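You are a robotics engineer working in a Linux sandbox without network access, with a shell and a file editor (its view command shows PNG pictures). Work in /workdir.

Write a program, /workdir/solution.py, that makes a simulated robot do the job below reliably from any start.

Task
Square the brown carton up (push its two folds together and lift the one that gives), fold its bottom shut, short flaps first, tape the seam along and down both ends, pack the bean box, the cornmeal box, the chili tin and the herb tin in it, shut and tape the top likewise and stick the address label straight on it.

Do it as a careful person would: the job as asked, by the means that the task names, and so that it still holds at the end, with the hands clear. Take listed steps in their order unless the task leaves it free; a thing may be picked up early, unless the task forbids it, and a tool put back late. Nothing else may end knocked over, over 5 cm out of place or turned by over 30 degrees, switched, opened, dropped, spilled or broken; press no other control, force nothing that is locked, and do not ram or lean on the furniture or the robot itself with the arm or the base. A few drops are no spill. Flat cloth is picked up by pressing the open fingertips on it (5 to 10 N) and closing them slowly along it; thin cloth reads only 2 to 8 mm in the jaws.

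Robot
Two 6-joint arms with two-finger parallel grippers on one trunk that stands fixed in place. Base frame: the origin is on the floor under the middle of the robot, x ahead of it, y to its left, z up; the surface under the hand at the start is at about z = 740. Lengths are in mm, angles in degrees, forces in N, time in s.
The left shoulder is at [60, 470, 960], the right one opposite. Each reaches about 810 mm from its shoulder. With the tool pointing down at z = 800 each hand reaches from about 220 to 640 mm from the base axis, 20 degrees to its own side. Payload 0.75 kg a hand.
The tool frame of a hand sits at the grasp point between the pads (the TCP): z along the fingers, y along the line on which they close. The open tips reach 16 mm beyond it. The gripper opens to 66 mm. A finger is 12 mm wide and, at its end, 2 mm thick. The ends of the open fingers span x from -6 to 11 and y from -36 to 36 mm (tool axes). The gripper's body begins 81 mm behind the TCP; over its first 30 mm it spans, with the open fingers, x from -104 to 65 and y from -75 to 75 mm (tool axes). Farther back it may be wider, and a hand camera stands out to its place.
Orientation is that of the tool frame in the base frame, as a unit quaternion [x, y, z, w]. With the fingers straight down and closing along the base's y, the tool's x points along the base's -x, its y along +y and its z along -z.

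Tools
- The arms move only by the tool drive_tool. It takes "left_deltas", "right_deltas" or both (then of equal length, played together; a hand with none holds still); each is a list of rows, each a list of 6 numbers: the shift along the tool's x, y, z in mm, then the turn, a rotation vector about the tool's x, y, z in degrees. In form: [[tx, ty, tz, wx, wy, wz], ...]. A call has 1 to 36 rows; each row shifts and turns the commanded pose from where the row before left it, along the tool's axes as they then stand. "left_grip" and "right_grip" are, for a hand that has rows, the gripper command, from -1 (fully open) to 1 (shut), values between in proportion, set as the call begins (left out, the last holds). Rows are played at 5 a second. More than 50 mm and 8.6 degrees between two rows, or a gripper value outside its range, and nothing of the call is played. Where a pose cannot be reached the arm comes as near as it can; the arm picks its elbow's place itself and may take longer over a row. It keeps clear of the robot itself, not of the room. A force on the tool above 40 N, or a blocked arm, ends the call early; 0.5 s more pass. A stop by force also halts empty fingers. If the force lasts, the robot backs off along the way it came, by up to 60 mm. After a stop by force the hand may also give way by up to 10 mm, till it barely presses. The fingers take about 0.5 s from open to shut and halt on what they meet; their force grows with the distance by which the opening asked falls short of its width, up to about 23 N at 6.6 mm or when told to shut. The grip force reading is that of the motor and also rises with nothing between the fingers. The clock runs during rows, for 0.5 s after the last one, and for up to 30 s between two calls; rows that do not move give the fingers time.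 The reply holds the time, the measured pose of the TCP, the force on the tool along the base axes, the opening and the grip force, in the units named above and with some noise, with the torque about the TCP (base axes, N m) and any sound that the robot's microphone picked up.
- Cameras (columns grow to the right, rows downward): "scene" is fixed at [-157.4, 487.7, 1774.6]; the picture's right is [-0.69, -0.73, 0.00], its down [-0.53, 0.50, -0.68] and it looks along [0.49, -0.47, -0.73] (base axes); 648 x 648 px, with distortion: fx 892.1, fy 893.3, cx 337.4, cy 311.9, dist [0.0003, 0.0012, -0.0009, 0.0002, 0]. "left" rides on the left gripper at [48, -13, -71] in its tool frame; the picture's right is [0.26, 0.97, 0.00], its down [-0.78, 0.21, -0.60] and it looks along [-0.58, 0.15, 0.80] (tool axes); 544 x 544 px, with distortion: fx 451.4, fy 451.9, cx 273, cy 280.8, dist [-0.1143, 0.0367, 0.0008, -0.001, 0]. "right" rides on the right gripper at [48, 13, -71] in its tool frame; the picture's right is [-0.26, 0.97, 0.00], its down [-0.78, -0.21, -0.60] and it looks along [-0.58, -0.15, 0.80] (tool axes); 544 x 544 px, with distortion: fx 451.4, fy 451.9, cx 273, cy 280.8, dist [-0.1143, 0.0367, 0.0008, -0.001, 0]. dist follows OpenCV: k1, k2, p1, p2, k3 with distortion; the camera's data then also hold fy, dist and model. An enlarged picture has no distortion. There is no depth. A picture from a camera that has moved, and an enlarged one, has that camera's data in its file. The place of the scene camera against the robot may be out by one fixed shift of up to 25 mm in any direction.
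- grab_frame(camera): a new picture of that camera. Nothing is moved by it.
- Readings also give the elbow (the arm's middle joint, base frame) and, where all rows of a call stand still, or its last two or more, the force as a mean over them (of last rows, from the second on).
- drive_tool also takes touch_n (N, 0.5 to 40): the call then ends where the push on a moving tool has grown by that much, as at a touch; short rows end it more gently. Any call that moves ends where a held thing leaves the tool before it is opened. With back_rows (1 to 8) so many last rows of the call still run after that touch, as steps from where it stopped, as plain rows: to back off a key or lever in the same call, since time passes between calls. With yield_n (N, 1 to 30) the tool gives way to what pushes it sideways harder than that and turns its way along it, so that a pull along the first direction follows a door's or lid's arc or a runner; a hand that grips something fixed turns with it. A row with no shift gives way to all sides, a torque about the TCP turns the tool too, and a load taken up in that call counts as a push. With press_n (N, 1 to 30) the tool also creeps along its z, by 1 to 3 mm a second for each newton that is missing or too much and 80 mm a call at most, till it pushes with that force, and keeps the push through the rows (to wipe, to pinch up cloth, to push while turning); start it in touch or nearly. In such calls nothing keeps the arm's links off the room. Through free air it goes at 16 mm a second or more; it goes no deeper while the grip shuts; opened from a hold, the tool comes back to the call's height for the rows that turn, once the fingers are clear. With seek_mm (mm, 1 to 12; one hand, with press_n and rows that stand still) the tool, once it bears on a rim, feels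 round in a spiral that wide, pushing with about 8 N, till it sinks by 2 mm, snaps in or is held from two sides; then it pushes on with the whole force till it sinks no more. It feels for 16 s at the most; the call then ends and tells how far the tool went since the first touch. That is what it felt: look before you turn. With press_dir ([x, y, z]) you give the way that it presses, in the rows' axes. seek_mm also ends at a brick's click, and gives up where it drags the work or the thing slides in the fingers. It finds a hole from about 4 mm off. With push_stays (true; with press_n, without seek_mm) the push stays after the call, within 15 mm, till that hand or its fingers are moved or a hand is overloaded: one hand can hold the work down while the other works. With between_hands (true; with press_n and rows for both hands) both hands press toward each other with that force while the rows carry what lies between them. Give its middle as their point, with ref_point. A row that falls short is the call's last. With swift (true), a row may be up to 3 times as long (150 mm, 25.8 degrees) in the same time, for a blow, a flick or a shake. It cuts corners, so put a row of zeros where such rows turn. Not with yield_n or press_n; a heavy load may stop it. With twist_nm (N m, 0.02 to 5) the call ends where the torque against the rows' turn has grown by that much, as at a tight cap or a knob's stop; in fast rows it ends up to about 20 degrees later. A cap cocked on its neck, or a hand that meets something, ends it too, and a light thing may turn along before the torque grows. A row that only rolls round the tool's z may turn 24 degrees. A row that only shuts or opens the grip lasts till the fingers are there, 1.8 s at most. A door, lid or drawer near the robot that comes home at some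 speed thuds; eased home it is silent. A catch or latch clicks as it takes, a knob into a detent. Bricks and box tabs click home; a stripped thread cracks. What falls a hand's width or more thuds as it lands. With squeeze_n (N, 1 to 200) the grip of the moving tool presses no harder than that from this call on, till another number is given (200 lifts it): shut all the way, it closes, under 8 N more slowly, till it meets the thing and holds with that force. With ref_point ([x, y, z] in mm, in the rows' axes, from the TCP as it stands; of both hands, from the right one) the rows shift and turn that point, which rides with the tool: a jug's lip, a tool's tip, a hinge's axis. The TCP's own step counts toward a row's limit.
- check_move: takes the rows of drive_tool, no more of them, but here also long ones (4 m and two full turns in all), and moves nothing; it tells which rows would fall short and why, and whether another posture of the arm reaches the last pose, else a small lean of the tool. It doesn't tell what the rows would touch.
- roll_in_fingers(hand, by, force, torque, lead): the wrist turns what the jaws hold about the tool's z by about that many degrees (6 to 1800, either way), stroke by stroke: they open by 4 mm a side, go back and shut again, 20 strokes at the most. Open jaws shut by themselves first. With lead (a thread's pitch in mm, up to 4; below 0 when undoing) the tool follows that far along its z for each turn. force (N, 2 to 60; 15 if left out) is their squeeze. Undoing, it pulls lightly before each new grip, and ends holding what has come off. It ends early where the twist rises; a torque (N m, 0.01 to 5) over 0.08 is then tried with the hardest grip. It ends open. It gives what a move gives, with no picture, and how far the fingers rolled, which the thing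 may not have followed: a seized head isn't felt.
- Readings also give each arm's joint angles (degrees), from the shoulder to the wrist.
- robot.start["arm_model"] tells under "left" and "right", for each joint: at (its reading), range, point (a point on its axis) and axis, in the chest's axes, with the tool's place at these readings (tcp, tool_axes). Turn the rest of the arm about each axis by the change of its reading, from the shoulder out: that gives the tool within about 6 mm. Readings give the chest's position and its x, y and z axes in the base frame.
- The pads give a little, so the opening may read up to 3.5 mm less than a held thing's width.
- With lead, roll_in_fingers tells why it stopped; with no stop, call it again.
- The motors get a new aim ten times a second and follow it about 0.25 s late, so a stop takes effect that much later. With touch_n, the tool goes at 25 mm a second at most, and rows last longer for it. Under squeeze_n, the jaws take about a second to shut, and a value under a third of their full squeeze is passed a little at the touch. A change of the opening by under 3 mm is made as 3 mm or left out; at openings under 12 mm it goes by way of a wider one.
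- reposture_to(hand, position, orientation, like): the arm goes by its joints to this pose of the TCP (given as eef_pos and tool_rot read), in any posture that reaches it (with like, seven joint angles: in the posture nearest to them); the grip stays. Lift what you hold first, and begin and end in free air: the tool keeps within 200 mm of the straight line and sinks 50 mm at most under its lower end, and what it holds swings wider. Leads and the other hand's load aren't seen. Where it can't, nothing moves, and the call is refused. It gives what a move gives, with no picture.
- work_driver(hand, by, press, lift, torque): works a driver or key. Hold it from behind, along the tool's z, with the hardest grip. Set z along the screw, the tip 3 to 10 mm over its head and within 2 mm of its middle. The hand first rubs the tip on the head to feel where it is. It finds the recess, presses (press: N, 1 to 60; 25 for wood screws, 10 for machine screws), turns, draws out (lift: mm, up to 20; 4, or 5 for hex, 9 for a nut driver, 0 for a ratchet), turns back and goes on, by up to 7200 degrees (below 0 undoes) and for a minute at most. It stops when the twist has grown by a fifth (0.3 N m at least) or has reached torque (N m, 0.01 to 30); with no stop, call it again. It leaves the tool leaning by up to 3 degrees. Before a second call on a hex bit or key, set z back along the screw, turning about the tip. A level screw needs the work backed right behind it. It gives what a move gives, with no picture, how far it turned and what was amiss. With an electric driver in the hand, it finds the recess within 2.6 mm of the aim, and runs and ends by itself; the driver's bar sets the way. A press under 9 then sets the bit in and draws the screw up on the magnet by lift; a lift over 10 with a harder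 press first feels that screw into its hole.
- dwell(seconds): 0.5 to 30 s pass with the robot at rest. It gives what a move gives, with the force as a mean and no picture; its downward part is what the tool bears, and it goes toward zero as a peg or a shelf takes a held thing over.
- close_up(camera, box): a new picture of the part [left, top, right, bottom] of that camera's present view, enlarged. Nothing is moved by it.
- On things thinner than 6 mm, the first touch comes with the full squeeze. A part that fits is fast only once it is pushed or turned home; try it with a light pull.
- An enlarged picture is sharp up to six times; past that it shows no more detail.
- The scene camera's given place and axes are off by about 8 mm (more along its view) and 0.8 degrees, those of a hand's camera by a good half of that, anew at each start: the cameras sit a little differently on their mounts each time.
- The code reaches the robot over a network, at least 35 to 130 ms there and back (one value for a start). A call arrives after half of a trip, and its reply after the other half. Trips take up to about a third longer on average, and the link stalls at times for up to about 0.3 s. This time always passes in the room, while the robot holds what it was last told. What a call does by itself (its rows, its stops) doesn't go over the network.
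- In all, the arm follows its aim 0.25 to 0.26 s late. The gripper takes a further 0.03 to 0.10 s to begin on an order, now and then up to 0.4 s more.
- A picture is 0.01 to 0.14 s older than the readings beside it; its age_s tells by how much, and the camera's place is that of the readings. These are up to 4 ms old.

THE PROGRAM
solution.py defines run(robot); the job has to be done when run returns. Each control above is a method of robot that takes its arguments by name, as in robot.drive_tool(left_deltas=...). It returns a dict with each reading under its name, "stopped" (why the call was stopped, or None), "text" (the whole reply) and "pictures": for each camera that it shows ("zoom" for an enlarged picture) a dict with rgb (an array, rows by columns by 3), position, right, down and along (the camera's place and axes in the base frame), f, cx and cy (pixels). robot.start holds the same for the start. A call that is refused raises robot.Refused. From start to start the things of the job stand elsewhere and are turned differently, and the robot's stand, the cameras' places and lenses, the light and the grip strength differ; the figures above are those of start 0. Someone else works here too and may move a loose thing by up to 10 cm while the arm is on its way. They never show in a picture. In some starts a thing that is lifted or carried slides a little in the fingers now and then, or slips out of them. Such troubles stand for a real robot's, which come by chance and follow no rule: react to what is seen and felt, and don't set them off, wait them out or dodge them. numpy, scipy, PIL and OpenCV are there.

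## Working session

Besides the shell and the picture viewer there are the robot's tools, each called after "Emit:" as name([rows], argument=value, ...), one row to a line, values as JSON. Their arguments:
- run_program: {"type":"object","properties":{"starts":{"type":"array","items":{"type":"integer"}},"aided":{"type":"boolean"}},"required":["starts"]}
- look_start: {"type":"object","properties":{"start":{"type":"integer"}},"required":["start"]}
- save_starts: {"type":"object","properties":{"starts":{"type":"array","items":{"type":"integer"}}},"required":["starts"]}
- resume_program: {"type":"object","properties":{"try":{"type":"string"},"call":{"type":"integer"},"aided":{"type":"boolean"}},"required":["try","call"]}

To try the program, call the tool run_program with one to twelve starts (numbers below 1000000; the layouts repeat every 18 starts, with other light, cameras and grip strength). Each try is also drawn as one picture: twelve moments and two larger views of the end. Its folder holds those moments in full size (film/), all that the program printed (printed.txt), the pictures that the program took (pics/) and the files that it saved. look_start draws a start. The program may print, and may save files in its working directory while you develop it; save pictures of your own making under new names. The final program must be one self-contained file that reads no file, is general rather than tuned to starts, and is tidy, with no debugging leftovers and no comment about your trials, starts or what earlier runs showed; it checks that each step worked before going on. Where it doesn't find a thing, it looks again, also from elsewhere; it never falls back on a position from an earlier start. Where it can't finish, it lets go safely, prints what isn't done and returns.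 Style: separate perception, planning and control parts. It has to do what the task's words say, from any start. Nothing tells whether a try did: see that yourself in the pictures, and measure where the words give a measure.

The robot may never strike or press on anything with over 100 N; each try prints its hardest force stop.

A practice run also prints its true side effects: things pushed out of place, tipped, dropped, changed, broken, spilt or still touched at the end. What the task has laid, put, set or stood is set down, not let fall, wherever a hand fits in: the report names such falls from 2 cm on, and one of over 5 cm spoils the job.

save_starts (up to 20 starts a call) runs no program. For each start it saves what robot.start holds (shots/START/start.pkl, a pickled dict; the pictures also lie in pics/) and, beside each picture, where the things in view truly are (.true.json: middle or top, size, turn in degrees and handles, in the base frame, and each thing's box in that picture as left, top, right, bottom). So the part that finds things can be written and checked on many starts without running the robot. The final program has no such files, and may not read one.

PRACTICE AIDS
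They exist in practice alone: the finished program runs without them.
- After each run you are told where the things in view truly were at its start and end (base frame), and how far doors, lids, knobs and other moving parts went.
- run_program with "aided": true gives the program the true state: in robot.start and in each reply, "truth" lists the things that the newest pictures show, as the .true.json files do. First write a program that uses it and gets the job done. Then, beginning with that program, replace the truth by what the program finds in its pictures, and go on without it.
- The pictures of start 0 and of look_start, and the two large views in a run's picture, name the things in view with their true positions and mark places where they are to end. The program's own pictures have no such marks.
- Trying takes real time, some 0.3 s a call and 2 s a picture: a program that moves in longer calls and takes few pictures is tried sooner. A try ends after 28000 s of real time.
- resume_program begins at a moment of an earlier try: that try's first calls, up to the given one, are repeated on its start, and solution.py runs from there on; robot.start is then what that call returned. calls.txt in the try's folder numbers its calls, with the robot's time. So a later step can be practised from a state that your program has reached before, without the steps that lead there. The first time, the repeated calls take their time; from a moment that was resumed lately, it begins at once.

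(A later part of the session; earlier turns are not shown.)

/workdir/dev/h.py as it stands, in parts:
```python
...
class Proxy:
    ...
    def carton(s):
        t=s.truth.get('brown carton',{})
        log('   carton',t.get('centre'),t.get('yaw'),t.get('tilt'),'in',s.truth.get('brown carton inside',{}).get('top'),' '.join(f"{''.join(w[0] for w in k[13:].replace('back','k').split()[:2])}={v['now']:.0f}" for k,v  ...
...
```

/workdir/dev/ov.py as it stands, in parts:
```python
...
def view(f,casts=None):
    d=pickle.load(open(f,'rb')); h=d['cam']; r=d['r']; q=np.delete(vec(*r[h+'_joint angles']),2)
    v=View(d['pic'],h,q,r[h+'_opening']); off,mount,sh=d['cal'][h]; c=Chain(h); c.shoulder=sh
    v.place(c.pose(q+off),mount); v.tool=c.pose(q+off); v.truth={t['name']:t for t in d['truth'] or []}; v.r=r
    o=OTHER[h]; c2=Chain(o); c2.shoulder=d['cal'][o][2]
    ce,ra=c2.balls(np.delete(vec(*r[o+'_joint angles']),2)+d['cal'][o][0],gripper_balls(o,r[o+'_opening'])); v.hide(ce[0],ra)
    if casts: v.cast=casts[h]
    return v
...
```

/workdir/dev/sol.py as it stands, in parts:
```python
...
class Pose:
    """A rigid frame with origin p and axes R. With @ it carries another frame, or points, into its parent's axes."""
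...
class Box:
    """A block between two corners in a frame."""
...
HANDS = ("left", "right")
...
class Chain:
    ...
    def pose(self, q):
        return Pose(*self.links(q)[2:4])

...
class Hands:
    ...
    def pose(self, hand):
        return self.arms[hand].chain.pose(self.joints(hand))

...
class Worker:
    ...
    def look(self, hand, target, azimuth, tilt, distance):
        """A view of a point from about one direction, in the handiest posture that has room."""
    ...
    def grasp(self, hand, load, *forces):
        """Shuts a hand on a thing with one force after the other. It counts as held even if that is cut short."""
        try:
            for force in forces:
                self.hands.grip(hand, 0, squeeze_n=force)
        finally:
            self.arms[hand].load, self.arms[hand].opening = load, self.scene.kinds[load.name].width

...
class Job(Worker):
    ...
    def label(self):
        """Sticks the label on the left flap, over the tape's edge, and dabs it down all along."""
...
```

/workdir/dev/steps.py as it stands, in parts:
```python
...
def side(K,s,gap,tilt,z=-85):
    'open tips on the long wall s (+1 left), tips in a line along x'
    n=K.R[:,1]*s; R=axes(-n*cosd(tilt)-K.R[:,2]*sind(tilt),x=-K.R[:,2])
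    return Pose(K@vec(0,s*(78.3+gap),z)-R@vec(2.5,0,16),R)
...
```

```bash
cd /workdir; sed -n '331,640p' parts/70_job.py
```

```text
        hands.settle("right")
        hands.move({"right": up[1]}, step=12)
        try:
            for force in (7, 16):
                hands.grip("right", 0, squeeze_n=force)
            hands.move({"right": up[2:] + [self.arms["right"].chain.solve(down[0])] + down[1:-1]}, step=16)
            scene.spots["tape gun"], scene.kinds["tape gun"] = self.gun_home, GUN
        finally:
            hands.grip("right", 44)
        hands.move({"right": down[-1]}, step=15)
        return self.sight_gun()

    def take_gun(self):
        """Lifts the gun by its handle, and lets it sink in the fingers till its tail rests against the hand."""
        hands, arm, spot = self.hands, self.arms["right"], self.sight_gun()
        if self.scene.kinds["tape gun"] is not GUN or not can_take_gun(self.space("right", ["tape gun", "table"], 48), spot):
            spot = self.swing_gun_home()
        pose = handy_gun_spot(arm.chain, spot).moved(Z * GUN_HEIGHT) @ GUN_GRASP
        self.travel("right", pose.ahead(-90), 48)
        hands.settle("right")
        hands.move({"right": pose}, step=15)
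        balls = np.vstack([block.balls() for block in blocks_of(GUN, GUN_HELD.inv() @ Pose(-Z * GUN_HEIGHT))])
        self.grasp("right", Load("tape gun", GUN_HELD, balls, GUN_WEIGHT, GUN_HELD.inv() @ GUN_CENTRE), 7, 200)
        hands.move({"right": pose.moved(Z * 120)}, step=15, hold=4)
        self.check_hold("right")

    def put_gun_back(self):
        """Lowers the gun onto its place; one that has slid in the fingers touches down early."""
        hands, arm = self.hands, self.arms["right"]
        spot = handy_gun_spot(arm.chain, self.gun_home)
        pose = spot.moved(Z * GUN_HEIGHT) @ GUN_HELD
        if arm.q[4] < 0:
            self.turn_wrist(gun_at(self.scene.carton, TOP, -HALF_LENGTH - CARD - ROLLER, 120).pose)
        self.travel("right", pose.moved(Z * 110), without=["tape gun"])
        hands.move({"right": pose.moved(Z * 55)}, step=20)
        hands.settle("right")
        with contextlib.suppress(Stopped):
            hands.move({"right": pose.moved(Z * 7)}, step=6, touch_n=20)
        arm.load, self.scene.spots["tape gun"] = None, spot
        hands.grip("right", 40)
        hands.move({"right": [arm.aim.ahead(-40), arm.aim.ahead(-110)]}, step=15)

    def stow_gun(self):
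        """Sees to it that the gun lies as it did."""
        def astray(spot):
            shift = norm(spot @ GUN_CENTRE - self.gun_home @ GUN_CENTRE)
            return self.scene.kinds["tape gun"] is not GUN or shift > 38 or abs(wrap(spot.yaw - self.gun_home.yaw)) > 22

        if astray(self.sight_gun()) and astray(self.swing_gun_home()):
            raise Trouble("the tape gun is not in its place")

    def roll(self, carton, face, places, force):
        """Rolls the gun through places along and above the seam; it makes up for the arm's lag, and presses harder where
        no tape comes off.

        Yields for each place how far it lies from the last rip, and how far the hand has gone on for want of a surface.
        """
        hands, roller, shift, taken = self.hands, GUN_HELD.inv().p, np.zeros(3), vec(*places[0])
        into, gains = {FAR: -X, TOP: -Z, NEAR: X}[face], [1.0, 1.08, 1.16]
        for place in places:
            while True:
                goal = gun_at(carton, face, *(place + shift[::2]), gains[0] * vec(*force))
                hands.move({"right": goal._replace(pose=goal.pose.moved(carton.pose.y * shift[1]))}, step=6, turn=2)
                taken = vec(*place) if hands.heard("rip") else taken
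                if len(gains) == 1 or norm(place - taken) < 1.1 * TAPE_STRETCH or (face != TOP and place[1] > -4):
                    break
                gains.pop(0)
            error = (hands.pose("right") @ roller - self.arms["right"].aim @ roller) @ carton.pose.R
            if face == NEAR:
                error[2] -= gun_droop(hands.opening("right"))
            shift -= 0.5 * (error + shift) * (into == 0)
            if face == TOP:
                shift[2] += 0.3 * (hands.force("right")[2] + GUN_WEIGHT + gains[0] * force[1])
            shift = np.clip(shift, -16, 16)
            yield norm(place - taken), error @ into

    def tape_far_end(self, carton):
        """Rolls tape up the far wall and over its rim. Where none comes off, the gun hangs askew: it starts again aside."""
        hands, touch, way = self.hands, HALF_LENGTH + CARD + ROLLER, range(-44, 13, 4)
        self.hold_down(carton, -55)
        self.travel("right", gun_at(carton, FAR, touch + 32, -48).pose)
        for aside in (0, -12, 12, -24, 24):
            aim = carton.moved(carton.pose.y * aside)
            hands.move({"right": gun_at(aim, FAR, touch + 14, -48)}, step=10)
            hands.move({"right": gun_at(aim, FAR, touch, -48, (-4, 0))}, step=5, turn=2)
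            for height, (bare, _) in zip(way, self.roll(aim, FAR, [(touch, z) for z in way], (-7.3, 0))):
                if height < -15 and bare > 1.2 * TAPE_STRETCH:
                    break
            else:
                hands.move({"right": [gun_at(aim, FAR, touch + 10, 20), gun_at(aim, FAR, touch + 14, 40)]}, step=8, turn=2)
                return
            hands.move({"right": gun_at(aim, FAR, touch + 14, height)}, step=6, turn=2)

    def tape_top(self, carton, first, drag):
        """Rolls tape along the seam from a place on; the left hand makes way once half of it holds the flaps.

        drag is the push along the seam that the gun is rocked by. Where the tape stops coming off, the carton may have
        swayed under the load: the gun starts again aside. False if that does not help.
        """
        hands, top = self.hands, ROLLER + CARD / 2
        for aside in (0, -14, 14):
            aim, way = carton.moved(carton.pose.y * aside), np.r_[first, first, np.arange(first, -HALF_LENGTH - 3, -6)]
            if first > -8:
                self.hold_down(carton, -55, 12)
            else:
                self.let_up()
            self.travel("right", gun_at(aim, TOP, first, top + 34).pose)
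            hands.move({"right": gun_at(aim, TOP, first, top + 10)}, step=10)
            for along, (bare, _) in zip(way, self.roll(aim, TOP, [(x, top) for x in way], (-drag, -13.5))):
                if bare > 2.2 * TAPE_STRETCH or along + bare < TAPE_STRETCH - HALF_LENGTH - 3:
                    break
                if along < -8 and bare < TAPE_STRETCH:
                    self.let_up()
            hands.move({"right": gun_at(aim, TOP, along, top + 26)}, step=10)
            if bare < 2.2 * TAPE_STRETCH:
                return True
            first = min(first, along + bare + TAPE_STRETCH)
        return False

    def turn_wrist(self, pose):
        """Takes the gun to a pose that needs the wrist bent the other way; through the straight wrist it goes by the joints."""
        arm, bend = self.arms["right"], np.sign(self.arms["right"].q[4])
        way = arm.chain.turn_over(arm.q, arm.chain.solve(pose, -bend), GUN_HELD.inv().p)
        before, after = ([q for q in way if q[4] * sign > 6] for sign in (bend, -bend))
        self.hands.move({"right": [arm.q, *before]}, step=15)
        self.hands.cross("right", after[0])
        self.hands.move({"right": after}, step=15)

    def tape_near_end(self, carton):
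        """Sets the roller well under the rim, rolls it up there and then down the near wall, and draws the gun away till
        the tape parts.
        """
        hands, touch = self.hands, -HALF_LENGTH - CARD - ROLLER
        self.let_up()
        self.travel("right", gun_at(carton, TOP, touch, 45).pose)
        self.turn_wrist(gun_at(carton, NEAR, touch - 14, 24).pose)
        self.hold_down(carton, 5)
        hands.move({"right": gun_at(carton, NEAR, touch - 14, -28)}, step=10)
        hands.move({"right": gun_at(carton, NEAR, touch, -28, (2, 0))}, step=5, hold=1)
        way = np.r_[-26, -20, -14, -9, -5, -3, np.arange(-8, -44, -5)]
        for height, (_, ahead) in zip(way, self.roll(carton, NEAR, [(touch, z) for z in way], (6.8, -0.5))):
            if ahead > 11:
                break
        hands.move({"right": gun_at(carton, NEAR, touch - 10, height + 6)}, step=6, turn=2)
        hands.move({"right": [gun_at(carton, NEAR, touch - 14, 20), gun_at(carton, NEAR, touch - 20, 110)]}, step=15)
        self.let_up()

    def sight_tape(self):
        """For each face, the stretches of the seam that have no tape."""
        carton, bare = self.scene.carton, {}
        for face, viewpoints in TAPE_VIEWPOINTS.items():
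            stretches = carton.stretches(face)
            contrasts = np.full(len(stretches), np.nan)
            for hand, *viewpoint in viewpoints:
                unseen = [stretch.p for stretch, contrast in zip(stretches, contrasts) if not contrast > TAPE_CONTRAST]
                if unseen:
                    view = self.look(hand, np.mean(unseen, 0), *viewpoint)
                    contrasts = np.fmax(contrasts, [tape_contrast(view, stretch) for stretch in align(view, carton).stretches(face)])
            bare[face] = [stretch for stretch, contrast in zip(stretches, contrasts) if not contrast > TAPE_CONTRAST]
        return bare

    def tape(self):
        """Tapes the seam and both ends, and goes over what is still bare with a fresh hold on the gun.

        The near end is always come to along the top, on which the gun rights itself in the fingers.
        """
        bare = {face: self.scene.carton.stretches(face) for face in (FAR, TOP, NEAR)}
        for round_ in range(3):
            if self.holding is not None and round_:
                self.sight_carton(["right"])
            elif self.holding is None:
                if min(self.sight_carton().upper[[LEFT, RIGHT]]) < 70:
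                    self.fold_longs()
                    bare[TOP] = self.scene.carton.stretches(TOP)
                else:
                    bare = self.sight_tape()
            if not any(bare.values()):
                return
            carton, laid, drag = self.scene.carton, True, 0.5
            self.take_gun()
            if bare[FAR]:
                self.tape_far_end(carton)
                bare[FAR], drag = [], 3.2
            if bare[TOP] or bare[NEAR]:
                along = max([-50] + [(carton.pose.inv() @ stretch.p)[0] for stretch in bare[TOP]])
                laid = self.tape_top(carton, min(along + TAPE_STRETCH, HALF_LENGTH - 10 - 3.5 * drag), drag)
            if bare[NEAR] and laid:
                self.tape_near_end(carton)
            self.put_gun_back()
            if laid:
                self.let_up()
        raise Trouble("the tape did not take")

    def flip(self):
        """Clamps the carton between both hands' fingertips and turns it over in the air.

        It swings ahead by its weight and friction drags it on past upright, so the hands roll too far and then back.
        The clamping force bends the arms forward, so they aim a little short.
        """
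        hands, carton = self.hands, self.scene.carton
        if carton.upright:
            return
        found, goal = level(*carton.pose.p[:2], TABLE, carton.pose.yaw), upright_spot(self.sites.station)
        first, last = clamping_spot(self.spaces(["carton"]), found), goal.moved(-X * 8).turned(Z, 2.2)

        def clamp(*stages):
            return {hand: [wall_clamp(spot.moved(Z * rise), hand, gap, roll) for spot, rise, gap, roll in stages]
                    for hand in HANDS}

        for hand, (pose,) in clamp((found, 75, 35, 90)).items():
            self.travel(hand, pose, 0)
        hands.move(clamp((found, 60, 14, 90)), step=15)
        hands.settle(*HANDS)
        if norm(first.p - found.p) > 1:
            hands.move(clamp((found, 60, -7, 90), (found, 68, -7, 90), (first, 68, -7, 90), (first, 60, -7, 90),
                             (first, 60, 14, 90)), step=5)
            self.scene.carton = Carton.standing(first, carton.corner, carton.upper, False)
        hands.move(clamp((first, 0, 14, 90)), step=15)
        hands.settle(*HANDS)
        hands.move(clamp((first, 0, -8, 90)), step=5, hold=2)
        hands.move(clamp(*((first.blend(last, turn / 225), min(60 + turn, 110), -8, 90 + turn) for turn in range(0, 226, 15)),
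                         *((last, 60 + turn, -8, 270 + turn) for turn in (30, 15, 0))), step=15)
        self.scene.carton = Carton.standing(goal, 180 - carton.corner, carton.lower, True)
        hands.move(clamp((last, 15, -8, 270)), step=12)
        hands.move(clamp((last, -2, -8, 270)), step=5, hold=2)
        hands.move(clamp((last, 0, 14, 270)), step=10)
        hands.move(clamp((last, 60, 18, 270), (last, 110, 60, 270)))
        self.sight_carton()

    def bend_longs(self, sense, farthest):
        """Bends both long flaps at once, so that the carton stays put: outward (sense -1) or back in (1)."""
        hands, carton, sides = self.hands, self.scene.carton, {"left": LEFT, "right": RIGHT}

        def touch(hand, angle, depth):
            pose = flap_pull(carton, sides[hand], angle, sense, -sense * SIDE[hand], 0, 46 if sense < 0 else -35)
            return pose.moved(-Z * depth if sense < 0 else -Y * SIDE[hand] * depth)

        starts = {hand: sense * carton.upper[side] for hand, side in sides.items()}
        for hand in HANDS:
            self.travel(hand, touch(hand, starts[hand], -35), 0)
        hands.move({hand: [touch(hand, angle, 3) for angle in np.linspace(starts[hand], farthest, 12)] for hand in HANDS}, step=8, hold=2)
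        hands.move({hand: [touch(hand, angle, -10) for angle in (farthest - 15, farthest - 30)]
                    + [touch(hand, farthest - 30, -10).moved(Z * 60)] for hand in HANDS}, step=15)
        self.scene.carton = carton.with_flaps(dict.fromkeys(sides.values(), sense * (farthest - 27)))
        self.sight_carton()

    def spread(self):
        if max(self.scene.carton.upper[[LEFT, RIGHT]]) > -18:
            self.bend_longs(-1, 63)
        if max(self.scene.carton.upper[[LEFT, RIGHT]]) > -18:
            raise Trouble("the long flaps did not stay spread")

    def unspread(self):
        if min(self.scene.carton.upper[[LEFT, RIGHT]]) < -12:
            self.bend_longs(1, 12)
        if min(self.scene.carton.upper[[LEFT, RIGHT]]) < -12:
            raise Trouble("the long flaps did not stay upright")

    def fetch(self, name):
        """Gets a box or tin into the right hand's reach, putting others aside where they hinder that; gives the grasp."""
        spots, grasps = self.scene.spots, packing_grasps(self.scene.kinds[name])
        room = [Box(self.scene.carton.pose, (-170, 0, -WALL), (60, HALF_WIDTH + 210, 0)), Box(spots[name], (-170, -90, 0), (170, 90, 50))]
        others = [other for other in GOODS if other != name and other in spots and self.stands_in(other, room)]
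        for other in [None, *others]:
            if other:
                self.shift(other, free_places(self.scene, other, room))
            space = self.spaces([name])["right"]
            if best_grasp(space, spots[name], grasps)[0] > 5 or self.bring(name, space, grasps, []):
                return best_grasp(space, spots[name], grasps)[1]
        raise Trouble(f"the {name} cannot be brought to the right hand")

    def pack(self, name):
        """Sets a box or tin into the carton with the right hand."""
        hands, grasp, width = self.hands, self.fetch(name), self.scene.kinds[name].width
        self.park("left")
        self.pick("right", name, grasp)
        pose = packing_pose(self.scene.carton, name, width, grasp)
        self.travel("right", pose.moved(Z * 190), without=[name])
        self.check_hold("right")
        hands.settle("right")
        hands.move({"right": pose.moved(Z * 15)}, step=20)
        hands.move({"right": pose}, step=5)
        self.arms["right"].load = None
        del self.scene.spots[name]
        hands.grip("right", width + 8)
        hands.move({"right": [pose.ahead(-20), pose.ahead(-20).moved(Z * 170)]}, step=20)

    def pack_all(self):
        for name in GOODS:
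            if name in self.scene.spots:
                self.pack(name)
        carton, missing = self.sight_carton(), list(GOODS)
        floor = level(*carton.pose.p[:2], TABLE + 2 * CARD, carton.pose.yaw)
        for azimuth in (150, 30, 270):
            if missing:
                view = self.look("right", floor.p, azimuth, 6, 380)
                view.cast = view.cast + INSIDE_CAST
                missing = [name for name in missing if match([view], self.scene.kinds[name], floor, 95)[1] < 0.42]
        for name in missing:
            self.seek(name)
        if missing:
            raise Trouble(f"the {missing[0]} is not in the carton")

    def peel_label(self):
        """The left hand peels the label off its feeder. Where its wrist has to bend backward for that, it goes by the joints."""
        hands, arm = self.hands, self.arms["left"]
        self.park("right")
        view = self.look("left", self.scene.spots["label"].p + Z * LABEL_HEIGHT, -20, 20, 280)
        above, way, bend = plan_peeling(arm.chain, self.verify(view, "label").moved(Z * LABEL_HEIGHT), self.label_skew)
        self.travel("left", way[0] if bend > 0 else above, 20)
```

```bash
cd /workdir; cp -r parts /tmp/parts_116; for f in parts/*.py; do awk -v f=${f#parts/} 'length>120 {print substr(f,1,2)":"FNR":"$0}' $f; done
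```

```text
30:153:           HANDLE_MARKS + [("red", 1, circle(33, 56, ROLL)), ("red", -1, circle(41, 56, ROLL))], 360, 4.0, 0.9, HANDLE_WIDTH)
30:162:            [("brown", 1, rectangle(120, 180, 8, (0, -75))), ("brown", -1, rectangle(133, 192, 8, (0, -75)))], 180, 6.0, 0.4, 0)
30:168:UNSEEN = [Box(BASE, (150, -1200, 0), (1200, 1200, 835)), Box(Pose((570, 0, TABLE), rot(Y, 12)), (0, -900, 0), (300, 900, 340))]
40:63:        """How much like card the pixels are whose red is overexposed: undecided, or more by their green against blue."""
40:122:    rows = np.reshape([(n, mark, *places[n][k]) for mark, track in enumerate(tracks) for n, k in track.items()], (-1, 4))
40:149:    spread = np.r_[np.tile([1.2, 0.7, 0.7, 2.5, 1, 4, 4, 4, 6, 0.4, 0.4, 0.4], len(HANDS)), np.tile([0.5] * 3 + [0.08] * 3, count)]
40:168:            points = meeting_points(origins, unit(np.einsum("nij,nj->ni", turns, np.c_[places, np.ones(len(places))])), marks)
40:185:        step = -np.linalg.solve(effect.T @ reduced @ effect + np.diag(spread ** -2), effect.T @ slope + state / spread ** 2)
45:52:    """The spot and lie of a thing that has been moved or has fallen, or None; a box or tin may lie on something else."""
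45:62:    grid = np.stack(np.meshgrid(np.arange(240, 700, 10), np.arange(-200, 520, 10), [TABLE + 10], indexing="ij"), -1)[:, :, 0]
45:70:    """Points on the outer outline of convex solids, as mixes of their corners, with their pixels and outward normals."""
45:95:    drop = -ndimage.gaussian_filter1d(profile, 1.3, order=1) * (view.sample(view.open, pixels + 4 * normals[:, None]) > 0.99)
45:168:    shift, _, _ = fit_outline([view], "brown", lambda shift: carton.moved(shift).solids(), (0, 0, 0), (5, 5, 3), (12, 8, 5))
45:173:    """How much the middle of a stretch differs from the card on both sides, in hue or by glare; nan if it is not in view."""
50:45:        for margin, widening in ((self.MARGIN, 0.08),) * 2 + ((self.MARGIN, 0.035),) * 2 + ((16, 0.02), (12, 0.01), (8, 0)):
50:74:                if (a, b) not in passed and not free(np.linspace(nodes[a], nodes[b], int(lengths[a, b] / 16) + 2)).all():
55:75:    """Frames that take the carton from lying to standing. Its far edge stays on the table while its weight would skew it."""
55:130:    """The open left hand with one fingertip on each long flap; the farther off the carton, the more it comes from the side."""
55:148:    force is the roller's push along the seam and upward. The gun rocks in the fingers under it, so the hand turns on by as
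55:158:    return Push(hand.turned(hand.z, np.sign(torque) * np.interp(abs(torque), (0, 0.55, 1.3), (0, 3.5, 17))), push, gun.p)
55:162:    """How much lower than planned the roller lies on the near wall: a handle that rocks farther pries the fingers open."""
55:189:    """The hand as it sets a box or tin into the carton: on its inner edge, the wrist leaning toward the carton's middle."""
57:14:    """How well each part of the work goes if the carton is opened on one spot and bent over and picked up at another."""
57:21:    gaps = [gap_between(shape.blocks(), spaces["left"].blocks) for shape in (Carton.lying(flat, 2), Carton.lying(tube, 135))]
57:37:        runs += [("left", [straddle(carton, -55, 0)]), ("left", [flap_push(carton, LEFT, angle, 0) for angle in (0, 40, 85)]),
57:39:                 ("right", [gun_at(carton, *place).pose for place in ((FAR, 140, -48), (FAR, 140, 40), (TOP, -110, 15))])]
57:69:    room += [Box(sites.flat, (-40, 0, 0), (40, HALF_LENGTH + 130, 50)), Box(sites.tube, (-140, -150, 0), (140, HALF_LENGTH + 65, 50))]
57:70:    return room + [Box(sites.station, (-160, -125, 0), (180, 125, 50)), Box(sites.station, (-55, 0, 0), (75, HALF_WIDTH + 135, 50)),
57:86:    return sorted(itertools.compress(spots, free), key=lambda spot: norm(spot.p - now.p) + abs(wrap(spot.yaw - now.yaw, 180)) / 2)
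57:123:            for ((hand, skew, grasp), roll), turn in itertools.product(zip(ways, rolls), range(0, 360, kind.period or 90)):
57:134:    return [(gun @ GUN_GRASP).ahead(-back) for back in (90, 45, 0)] + [(gun @ GUN_HELD).moved(Z * up) for up in (7, 40, 70, 110)]
57:176:                best(laying(place, slant, -sense if overturned else sense) for place in places for slant in (10, 0, -10)))
57:193:    """The posture that waits above the label, the tool poses to its free end and up with it, and the wrist's bend for them."""
60:65:        self.lead = np.clip(self.lead + 4 * (point[:6] - self.q), np.minimum(self.lead, -self.FRICTION), np.maximum(self.lead, self.FRICTION))
60:134:        """Goes through the straight wrist to a posture: by the joints, or by rows where the robot finds no way for that."""
60:199:        """Takes out what the joints fall short by in free air; half of it counts as friction and half as a lasting error."""
65:15:    "right": [(27, 47, 65, 67, 76, 55), (39, 46, 30, 28, 103, 19), (75, 54, 48, -52, 101, 59), (76, 7, 148, -91, 80, 23),
65:36:        return {hand: Space(self.arms[hand], [*self.scene.blocks(without), *more], opening=GRASP_OPENING) for hand in HANDS}
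65:91:        """Views from each hand's postures, one hand after the other; those that come too near the carton are left out."""
65:96:                if carton is None or Space(self.arms[hand], carton.blocks(), opening=FULL_OPENING).clearances(q)[0] > 30:
65:118:        self.scene.fixed, self.scene.bare = [find_leaflet(marks - rise)], bare_places(views, self.scene.spots["flat carton"])
65:130:        """Finds a thing again that is not where it was last seen; a second view shows what the fingers hid in the first."""
65:151:        """Takes the open fingers round a thing; where one lands on it, tries again a little to that side. Gives the pose."""
65:215:        """Takes a box or tin out of a room to where the arm of a space can get it, if need be by way of another place."""
65:217:            return (place for place in free_places(self.scene, name, blocks) if best_grasp(arm_space, place, choice)[0] > 9)
65:224:                and self.shift(name, places(left, plumb, [Box(block.pose, -block.half - 25, block.half + 25) for block in flat]))
70:9:TAPE_VIEWPOINTS = {TOP: [("right", 150, 12, 350), ("right", 100, 42, 300), ("left", -80, 42, 300), ("right", 60, 20, 300)],
70:28:        """Does a step; after trouble it frees the hands, looks at the carton again and does what is left of the step."""
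70:39:        """Draws both hands back from the work and puts down what they carry. A peeled label has no place but the carton."""
70:73:        """Chooses where to work, and moves the goods that stand there, or that could not be fetched once the carton does."""
70:85:            if not any(self.bring(name, later(name), goods_grasps(kinds[name], (0, 12, -12)), room) for name in hindering + remote):
70:95:        (x, y, yaw), _, _ = fit_outline([view], "brown", lambda v: Carton.lying(level(v[0], v[1], TABLE, v[2]), 2).solids(),
70:110:            ways = [[flat_drag(spot.blend(goal, share), along, turn) for share in (0, 0.5, 1)] for turn in range(0, 360, 30)]
70:123:        starts = [(spot.p[0], spot.p[1] + shift, spot.yaw, corner) for corner in range(2, 136, 22) for shift in (-50, 0, 50, 100)]
70:126:            views += [self.look("right", middle, 40 + 40 * round_, 35, 400), self.look("left", middle, -55 - 25 * round_, 45, 420)]
70:145:            hands.move({"left": [pressing(fold_stop(spot, angle), force * outward["right"] - 3 * Z) for angle, force in stages],
70:146:                        "right": [pressing(fold_hook(spot, angle).moved(Z * rise * (angle < 20)), force * outward["left"])
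70:232:        guesses += [known.with_flaps({LEFT: 53, RIGHT: 53})] + [known.swayed(angle) for angle in (-17, 17) if not known.upright]
70:276:            return [flap_push(carton, side, angle, depth) for angle in np.linspace(first, last, int(abs(last - first) / 5) + 2)]
70:280:            carton = self.scene.carton = carton.with_flaps({side: min(carton.upper[side], 40) for side in (LEFT, RIGHT)})
70:295:        hands.move({"right": push(RIGHT, carton.upper[RIGHT], 50, 6) + push(RIGHT, 55, 85, 3) + [seam_hold(carton, -1)]}, step=8)
70:317:            self.hands.move({"left": [straddle(carton, along, 30), straddle(carton, along, 75).moved(carton.pose.y * 150)]})
70:326:        """Brings the gun back from where it has fallen, whichever side up; it hangs by its tail on the way. Gives its spot."""
70:346:        if self.scene.kinds["tape gun"] is not GUN or not can_take_gun(self.space("right", ["tape gun", "table"], 48), spot):
70:383:        """Rolls the gun through places along and above the seam; it makes up for the arm's lag, and presses harder where
70:408:        """Rolls tape up the far wall and over its rim. Where none comes off, the gun hangs askew: it starts again aside."""
70:420:                hands.move({"right": [gun_at(aim, FAR, touch + 10, 20), gun_at(aim, FAR, touch + 14, 40)]}, step=8, turn=2)
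70:451:        """Takes the gun to a pose that needs the wrist bent the other way; through the straight wrist it goes by the joints."""
70:460:        """Sets the roller well under the rim, rolls it up there and then down the near wall, and draws the gun away till
70:488:                    contrasts = np.fmax(contrasts, [tape_contrast(view, stretch) for stretch in align(view, carton).stretches(face)])
70:551:        hands.move(clamp(*((first.blend(last, turn / 225), min(60 + turn, 110), -8, 90 + turn) for turn in range(0, 226, 15)),
70:571:        hands.move({hand: [touch(hand, angle, 3) for angle in np.linspace(starts[hand], farthest, 12)] for hand in HANDS}, step=8, hold=2)
70:590:        """Gets a box or tin into the right hand's reach, putting others aside where they hinder that; gives the grasp."""
70:592:        room = [Box(self.scene.carton.pose, (-170, 0, -WALL), (60, HALF_WIDTH + 210, 0)), Box(spots[name], (-170, -90, 0), (170, 90, 50))]
70:635:        """The left hand peels the label off its feeder. Where its wrist has to bend backward for that, it goes by the joints."""
```

```bash
cd /workdir; cp dev/sol.py /tmp/sol_before.py; cat > /tmp/e2.py <<'E'
import glob,re
# code lines: break before the given text and align with the innermost open bracket; docstrings: new text
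B={(30,153):'360, 4.0',(30,162):'180, 6.0',(30,168):'Box(Pose((570',(40,122):'(-1, 4))',(40,149):'np.tile([0.5]',(40,168):'marks)',
(40,185):'effect.T @ slope',(45,62):'-1)[:, :, 0]',(45,168):'(0, 0, 0), (5',(50,45):None,(50,74):None,(55,158):'push, gun.p',
(57,21):'for shape in',(57,37):'("left", [flap_push',(57,39):'for place in',(57,69):'Box(sites.tube',(57,70):'Box(sites.station, (-55',(57,86):'key=lambda',
(57,123):'range(0, 360',(57,176):'for place in places',(60,65):'np.maximum(self.lead',(65,36):'for hand in',(65,217):'if best_grasp',
(70,9):'("right", 60, 20',(70,85):'for name in hindering',(70,110):'for turn in',(70,123):'for corner in',(70,126):'self.look("left"',
(70,145):'for angle, force',(70,276):'for angle in',(70,420):'step=8',(70,488):'for stretch in align',(70,551):'for turn in range',(70,571):'for hand in HANDS}',(70,592):'Box(spots[name]'}
D={(40,63):'How much like card the pixels of overexposed red are: undecided, or more by their green against blue.',
(45,52):'The spot and lie of a thing that was moved or has fallen, or None; a box or tin may lie on something else.',
(45,70):'Points on the outline of convex solids, as mixes of their corners, with their pixels and outward normals.',
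(45,173):'How much the middle of a stretch differs from the card beside it, in hue or by glare; nan if not in view.',
(55,130):'The open left hand with a fingertip on each long flap; the farther off the carton, the more from the side.',
(55,162):'How much lower than planned the roller lies on the near wall; a handle that rocks pries the fingers open.',
(55,189):'The hand as it sets a box or tin into the carton: on its inner edge, the wrist leaning toward the middle.',
(57,14):'How well each part of the work goes with the carton opened on one spot, and bent and picked up at another.',
(57,193):'The posture that waits above the label, the tool poses to its free end and up with it, and their wrist bend.',
(60,134):'Goes through the straight wrist to a posture: by the joints, or by rows where the robot finds no way.',
(60,199):'Takes out what the joints fall short by in free air: half of it as friction, half as a lasting error.',
(65,91):"Views from each hand's postures, one hand after the other, but for those too near the carton.",
(65,130):'Finds a thing that is not where it was last seen; a second view shows what the fingers hid in the first.',
(65,151):'Takes the open fingers round a thing, a little to that side where one lands on it. Gives the pose.',
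(65,215):'Takes a box or tin out of a room to where the arm of a space can get it, if need be in two moves.',
(70,28):'Does a step; after trouble it frees the hands, looks at the carton again and does what is left of it.',
(70,39):'Draws both hands back from the work and puts down what they carry, but for a peeled label.',
(70,73):'Chooses where to work, and moves the goods that stand there or could not be fetched past the carton.',
(70,326):'Brings a fallen gun back, whichever side up it lies; it hangs by its tail on the way. Gives its spot.',
(70,408):'Rolls tape up the far wall and over its rim. Where none comes off, the gun starts again a little aside.',
(70,451):'Takes the gun through the straight wrist to a pose that needs the wrist bent the other way.',
(70,590):"Gets a box or tin into the right hand's reach, putting aside others that hinder that; gives the grasp.",
(70,635):'The left hand peels the label off its feeder, if need be with its wrist bent backward.'}
for f in sorted(glob.glob('parts/*.py')):
    n=int(f[6:8]); L=open(f).read().split('\n')
    for i in range(len(L)):
        k=(n,i+1); l=L[i]; ind=len(l)-len(l.lstrip())
        if k in D: assert l.lstrip().startswith('"""'); L[i]=' '*ind+'"""'+D[k]+'"""'
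        elif B.get(k):
            j=l.rindex(B[k]) if k in((40,168),(57,123)) else l.index(B[k]); st=[]
            for c,ch in enumerate(l[:j]):
                if ch in '([{': st.append(c)
                elif ch in ')]}' and st: st.pop()
            L[i]=l[:j].rstrip()+'\n'+' '*((st[-1]+1) if st else ind)+l[j:]
    open(f,'w').write('\n'.join(L))
E
./py /tmp/e2.py; ./build; for f in parts/*.py; do awk -v f=${f#parts/} 'length>120 {print substr(f,1,2)":"FNR":"$0}' $f; done; grep -n -A3 "force is the roller" parts/55_moves.py; sed -n 14,17p parts/65_skills.py; grep -n -B3 -A3 "widening in" parts/50_routes.py;  grep -n -B2 -A3 "not in passed" parts/50_routes.py
```

```text
45:96:    drop = -ndimage.gaussian_filter1d(profile, 1.3, order=1) * (view.sample(view.open, pixels + 4 * normals[:, None]) > 0.99)
50:45:        for margin, widening in ((self.MARGIN, 0.08),) * 2 + ((self.MARGIN, 0.035),) * 2 + ((16, 0.02), (12, 0.01), (8, 0)):
50:74:                if (a, b) not in passed and not free(np.linspace(nodes[a], nodes[b], int(lengths[a, b] / 16) + 2)).all():
55:75:    """Frames that take the carton from lying to standing. Its far edge stays on the table while its weight would skew it."""
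55:148:    force is the roller's push along the seam and upward. The gun rocks in the fingers under it, so the hand turns on by as
57:141:    return [(gun @ GUN_GRASP).ahead(-back) for back in (90, 45, 0)] + [(gun @ GUN_HELD).moved(Z * up) for up in (7, 40, 70, 110)]
65:15:    "right": [(27, 47, 65, 67, 76, 55), (39, 46, 30, 28, 103, 19), (75, 54, 48, -52, 101, 59), (76, 7, 148, -91, 80, 23),
65:97:                if carton is None or Space(self.arms[hand], carton.blocks(), opening=FULL_OPENING).clearances(q)[0] > 30:
65:119:        self.scene.fixed, self.scene.bare = [find_leaflet(marks - rise)], bare_places(views, self.scene.spots["flat carton"])
65:226:                and self.shift(name, places(left, plumb, [Box(block.pose, -block.half - 25, block.half + 25) for block in flat]))
70:97:        (x, y, yaw), _, _ = fit_outline([view], "brown", lambda v: Carton.lying(level(v[0], v[1], TABLE, v[2]), 2).solids(),
70:152:                        "right": [pressing(fold_hook(spot, angle).moved(Z * rise * (angle < 20)), force * outward["left"])
70:238:        guesses += [known.with_flaps({LEFT: 53, RIGHT: 53})] + [known.swayed(angle) for angle in (-17, 17) if not known.upright]
70:287:            carton = self.scene.carton = carton.with_flaps({side: min(carton.upper[side], 40) for side in (LEFT, RIGHT)})
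70:302:        hands.move({"right": push(RIGHT, carton.upper[RIGHT], 50, 6) + push(RIGHT, 55, 85, 3) + [seam_hold(carton, -1)]}, step=8)
70:324:            self.hands.move({"left": [straddle(carton, along, 30), straddle(carton, along, 75).moved(carton.pose.y * 150)]})
70:353:        if self.scene.kinds["tape gun"] is not GUN or not can_take_gun(self.space("right", ["tape gun", "table"], 48), spot):
70:390:        """Rolls the gun through places along and above the seam; it makes up for the arm's lag, and presses harder where
70:468:        """Sets the roller well under the rim, rolls it up there and then down the near wall, and draws the gun away till
148:    force is the roller's push along the seam and upward. The gun rocks in the fingers under it, so the hand turns on by as
149-    much. It also stays above the platform.
150-    """
151-    pitch, swung, leant = GUN_STANCES[face]
             (91, -2, 123, -70, 53, -147), (78, 62, 38, -75, 84, -18), (54, 24, 105, 165, 15, -103)],
    "right": [(27, 47, 65, 67, 76, 55), (39, 46, 30, 28, 103, 19), (75, 54, 48, -52, 101, 59), (76, 7, 148, -91, 80, 23),
              (66, 58, 43, -76, 107, -62), (74, 15, 128, -100, 54, -158), (87, 48, 47, -57, 79, -160),
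              (-30, 10, 127, 66, 63, -116), (-17, 19, 125, 79, 72, -83), (17, -25, 136, 86, 20, 47)]}
42-        for q, rise, back in itertools.product((start, goal), (0, 40, 110, 200), (0, 25, 60)):
43-            nodes.append(chain.solve(chain.pose(q).ahead(-back).moved(Z * rise)) if rise or back else None)
44-        chance = np.random.default_rng(0)
45:        for margin, widening in ((self.MARGIN, 0.08),) * 2 + ((self.MARGIN, 0.035),) * 2 + ((16, 0.02), (12, 0.01), (8, 0)):
46-            for share, spread in zip(np.clip(chance.uniform(-0.2, 1.2, 25), 0, 1), chance.uniform(0.3, 1.4, 25)):
47-                stray = chance.normal(size=6) * (22, 18, 18, 30, 22, 35) - 18 * np.eye(6)[1]
48-                nodes.append(start + share * (goal - start) + spread * stray)
72-                way.append(before[way[-1]])
73-            for a, b in zip(way, way[1:]):
74:                if (a, b) not in passed and not free(np.linspace(nodes[a], nodes[b], int(lengths[a, b] / 16) + 2)).all():
75-                    costs[a, b] = costs[b, a] = 0
76-                    break
77-                passed.add((a, b))
```

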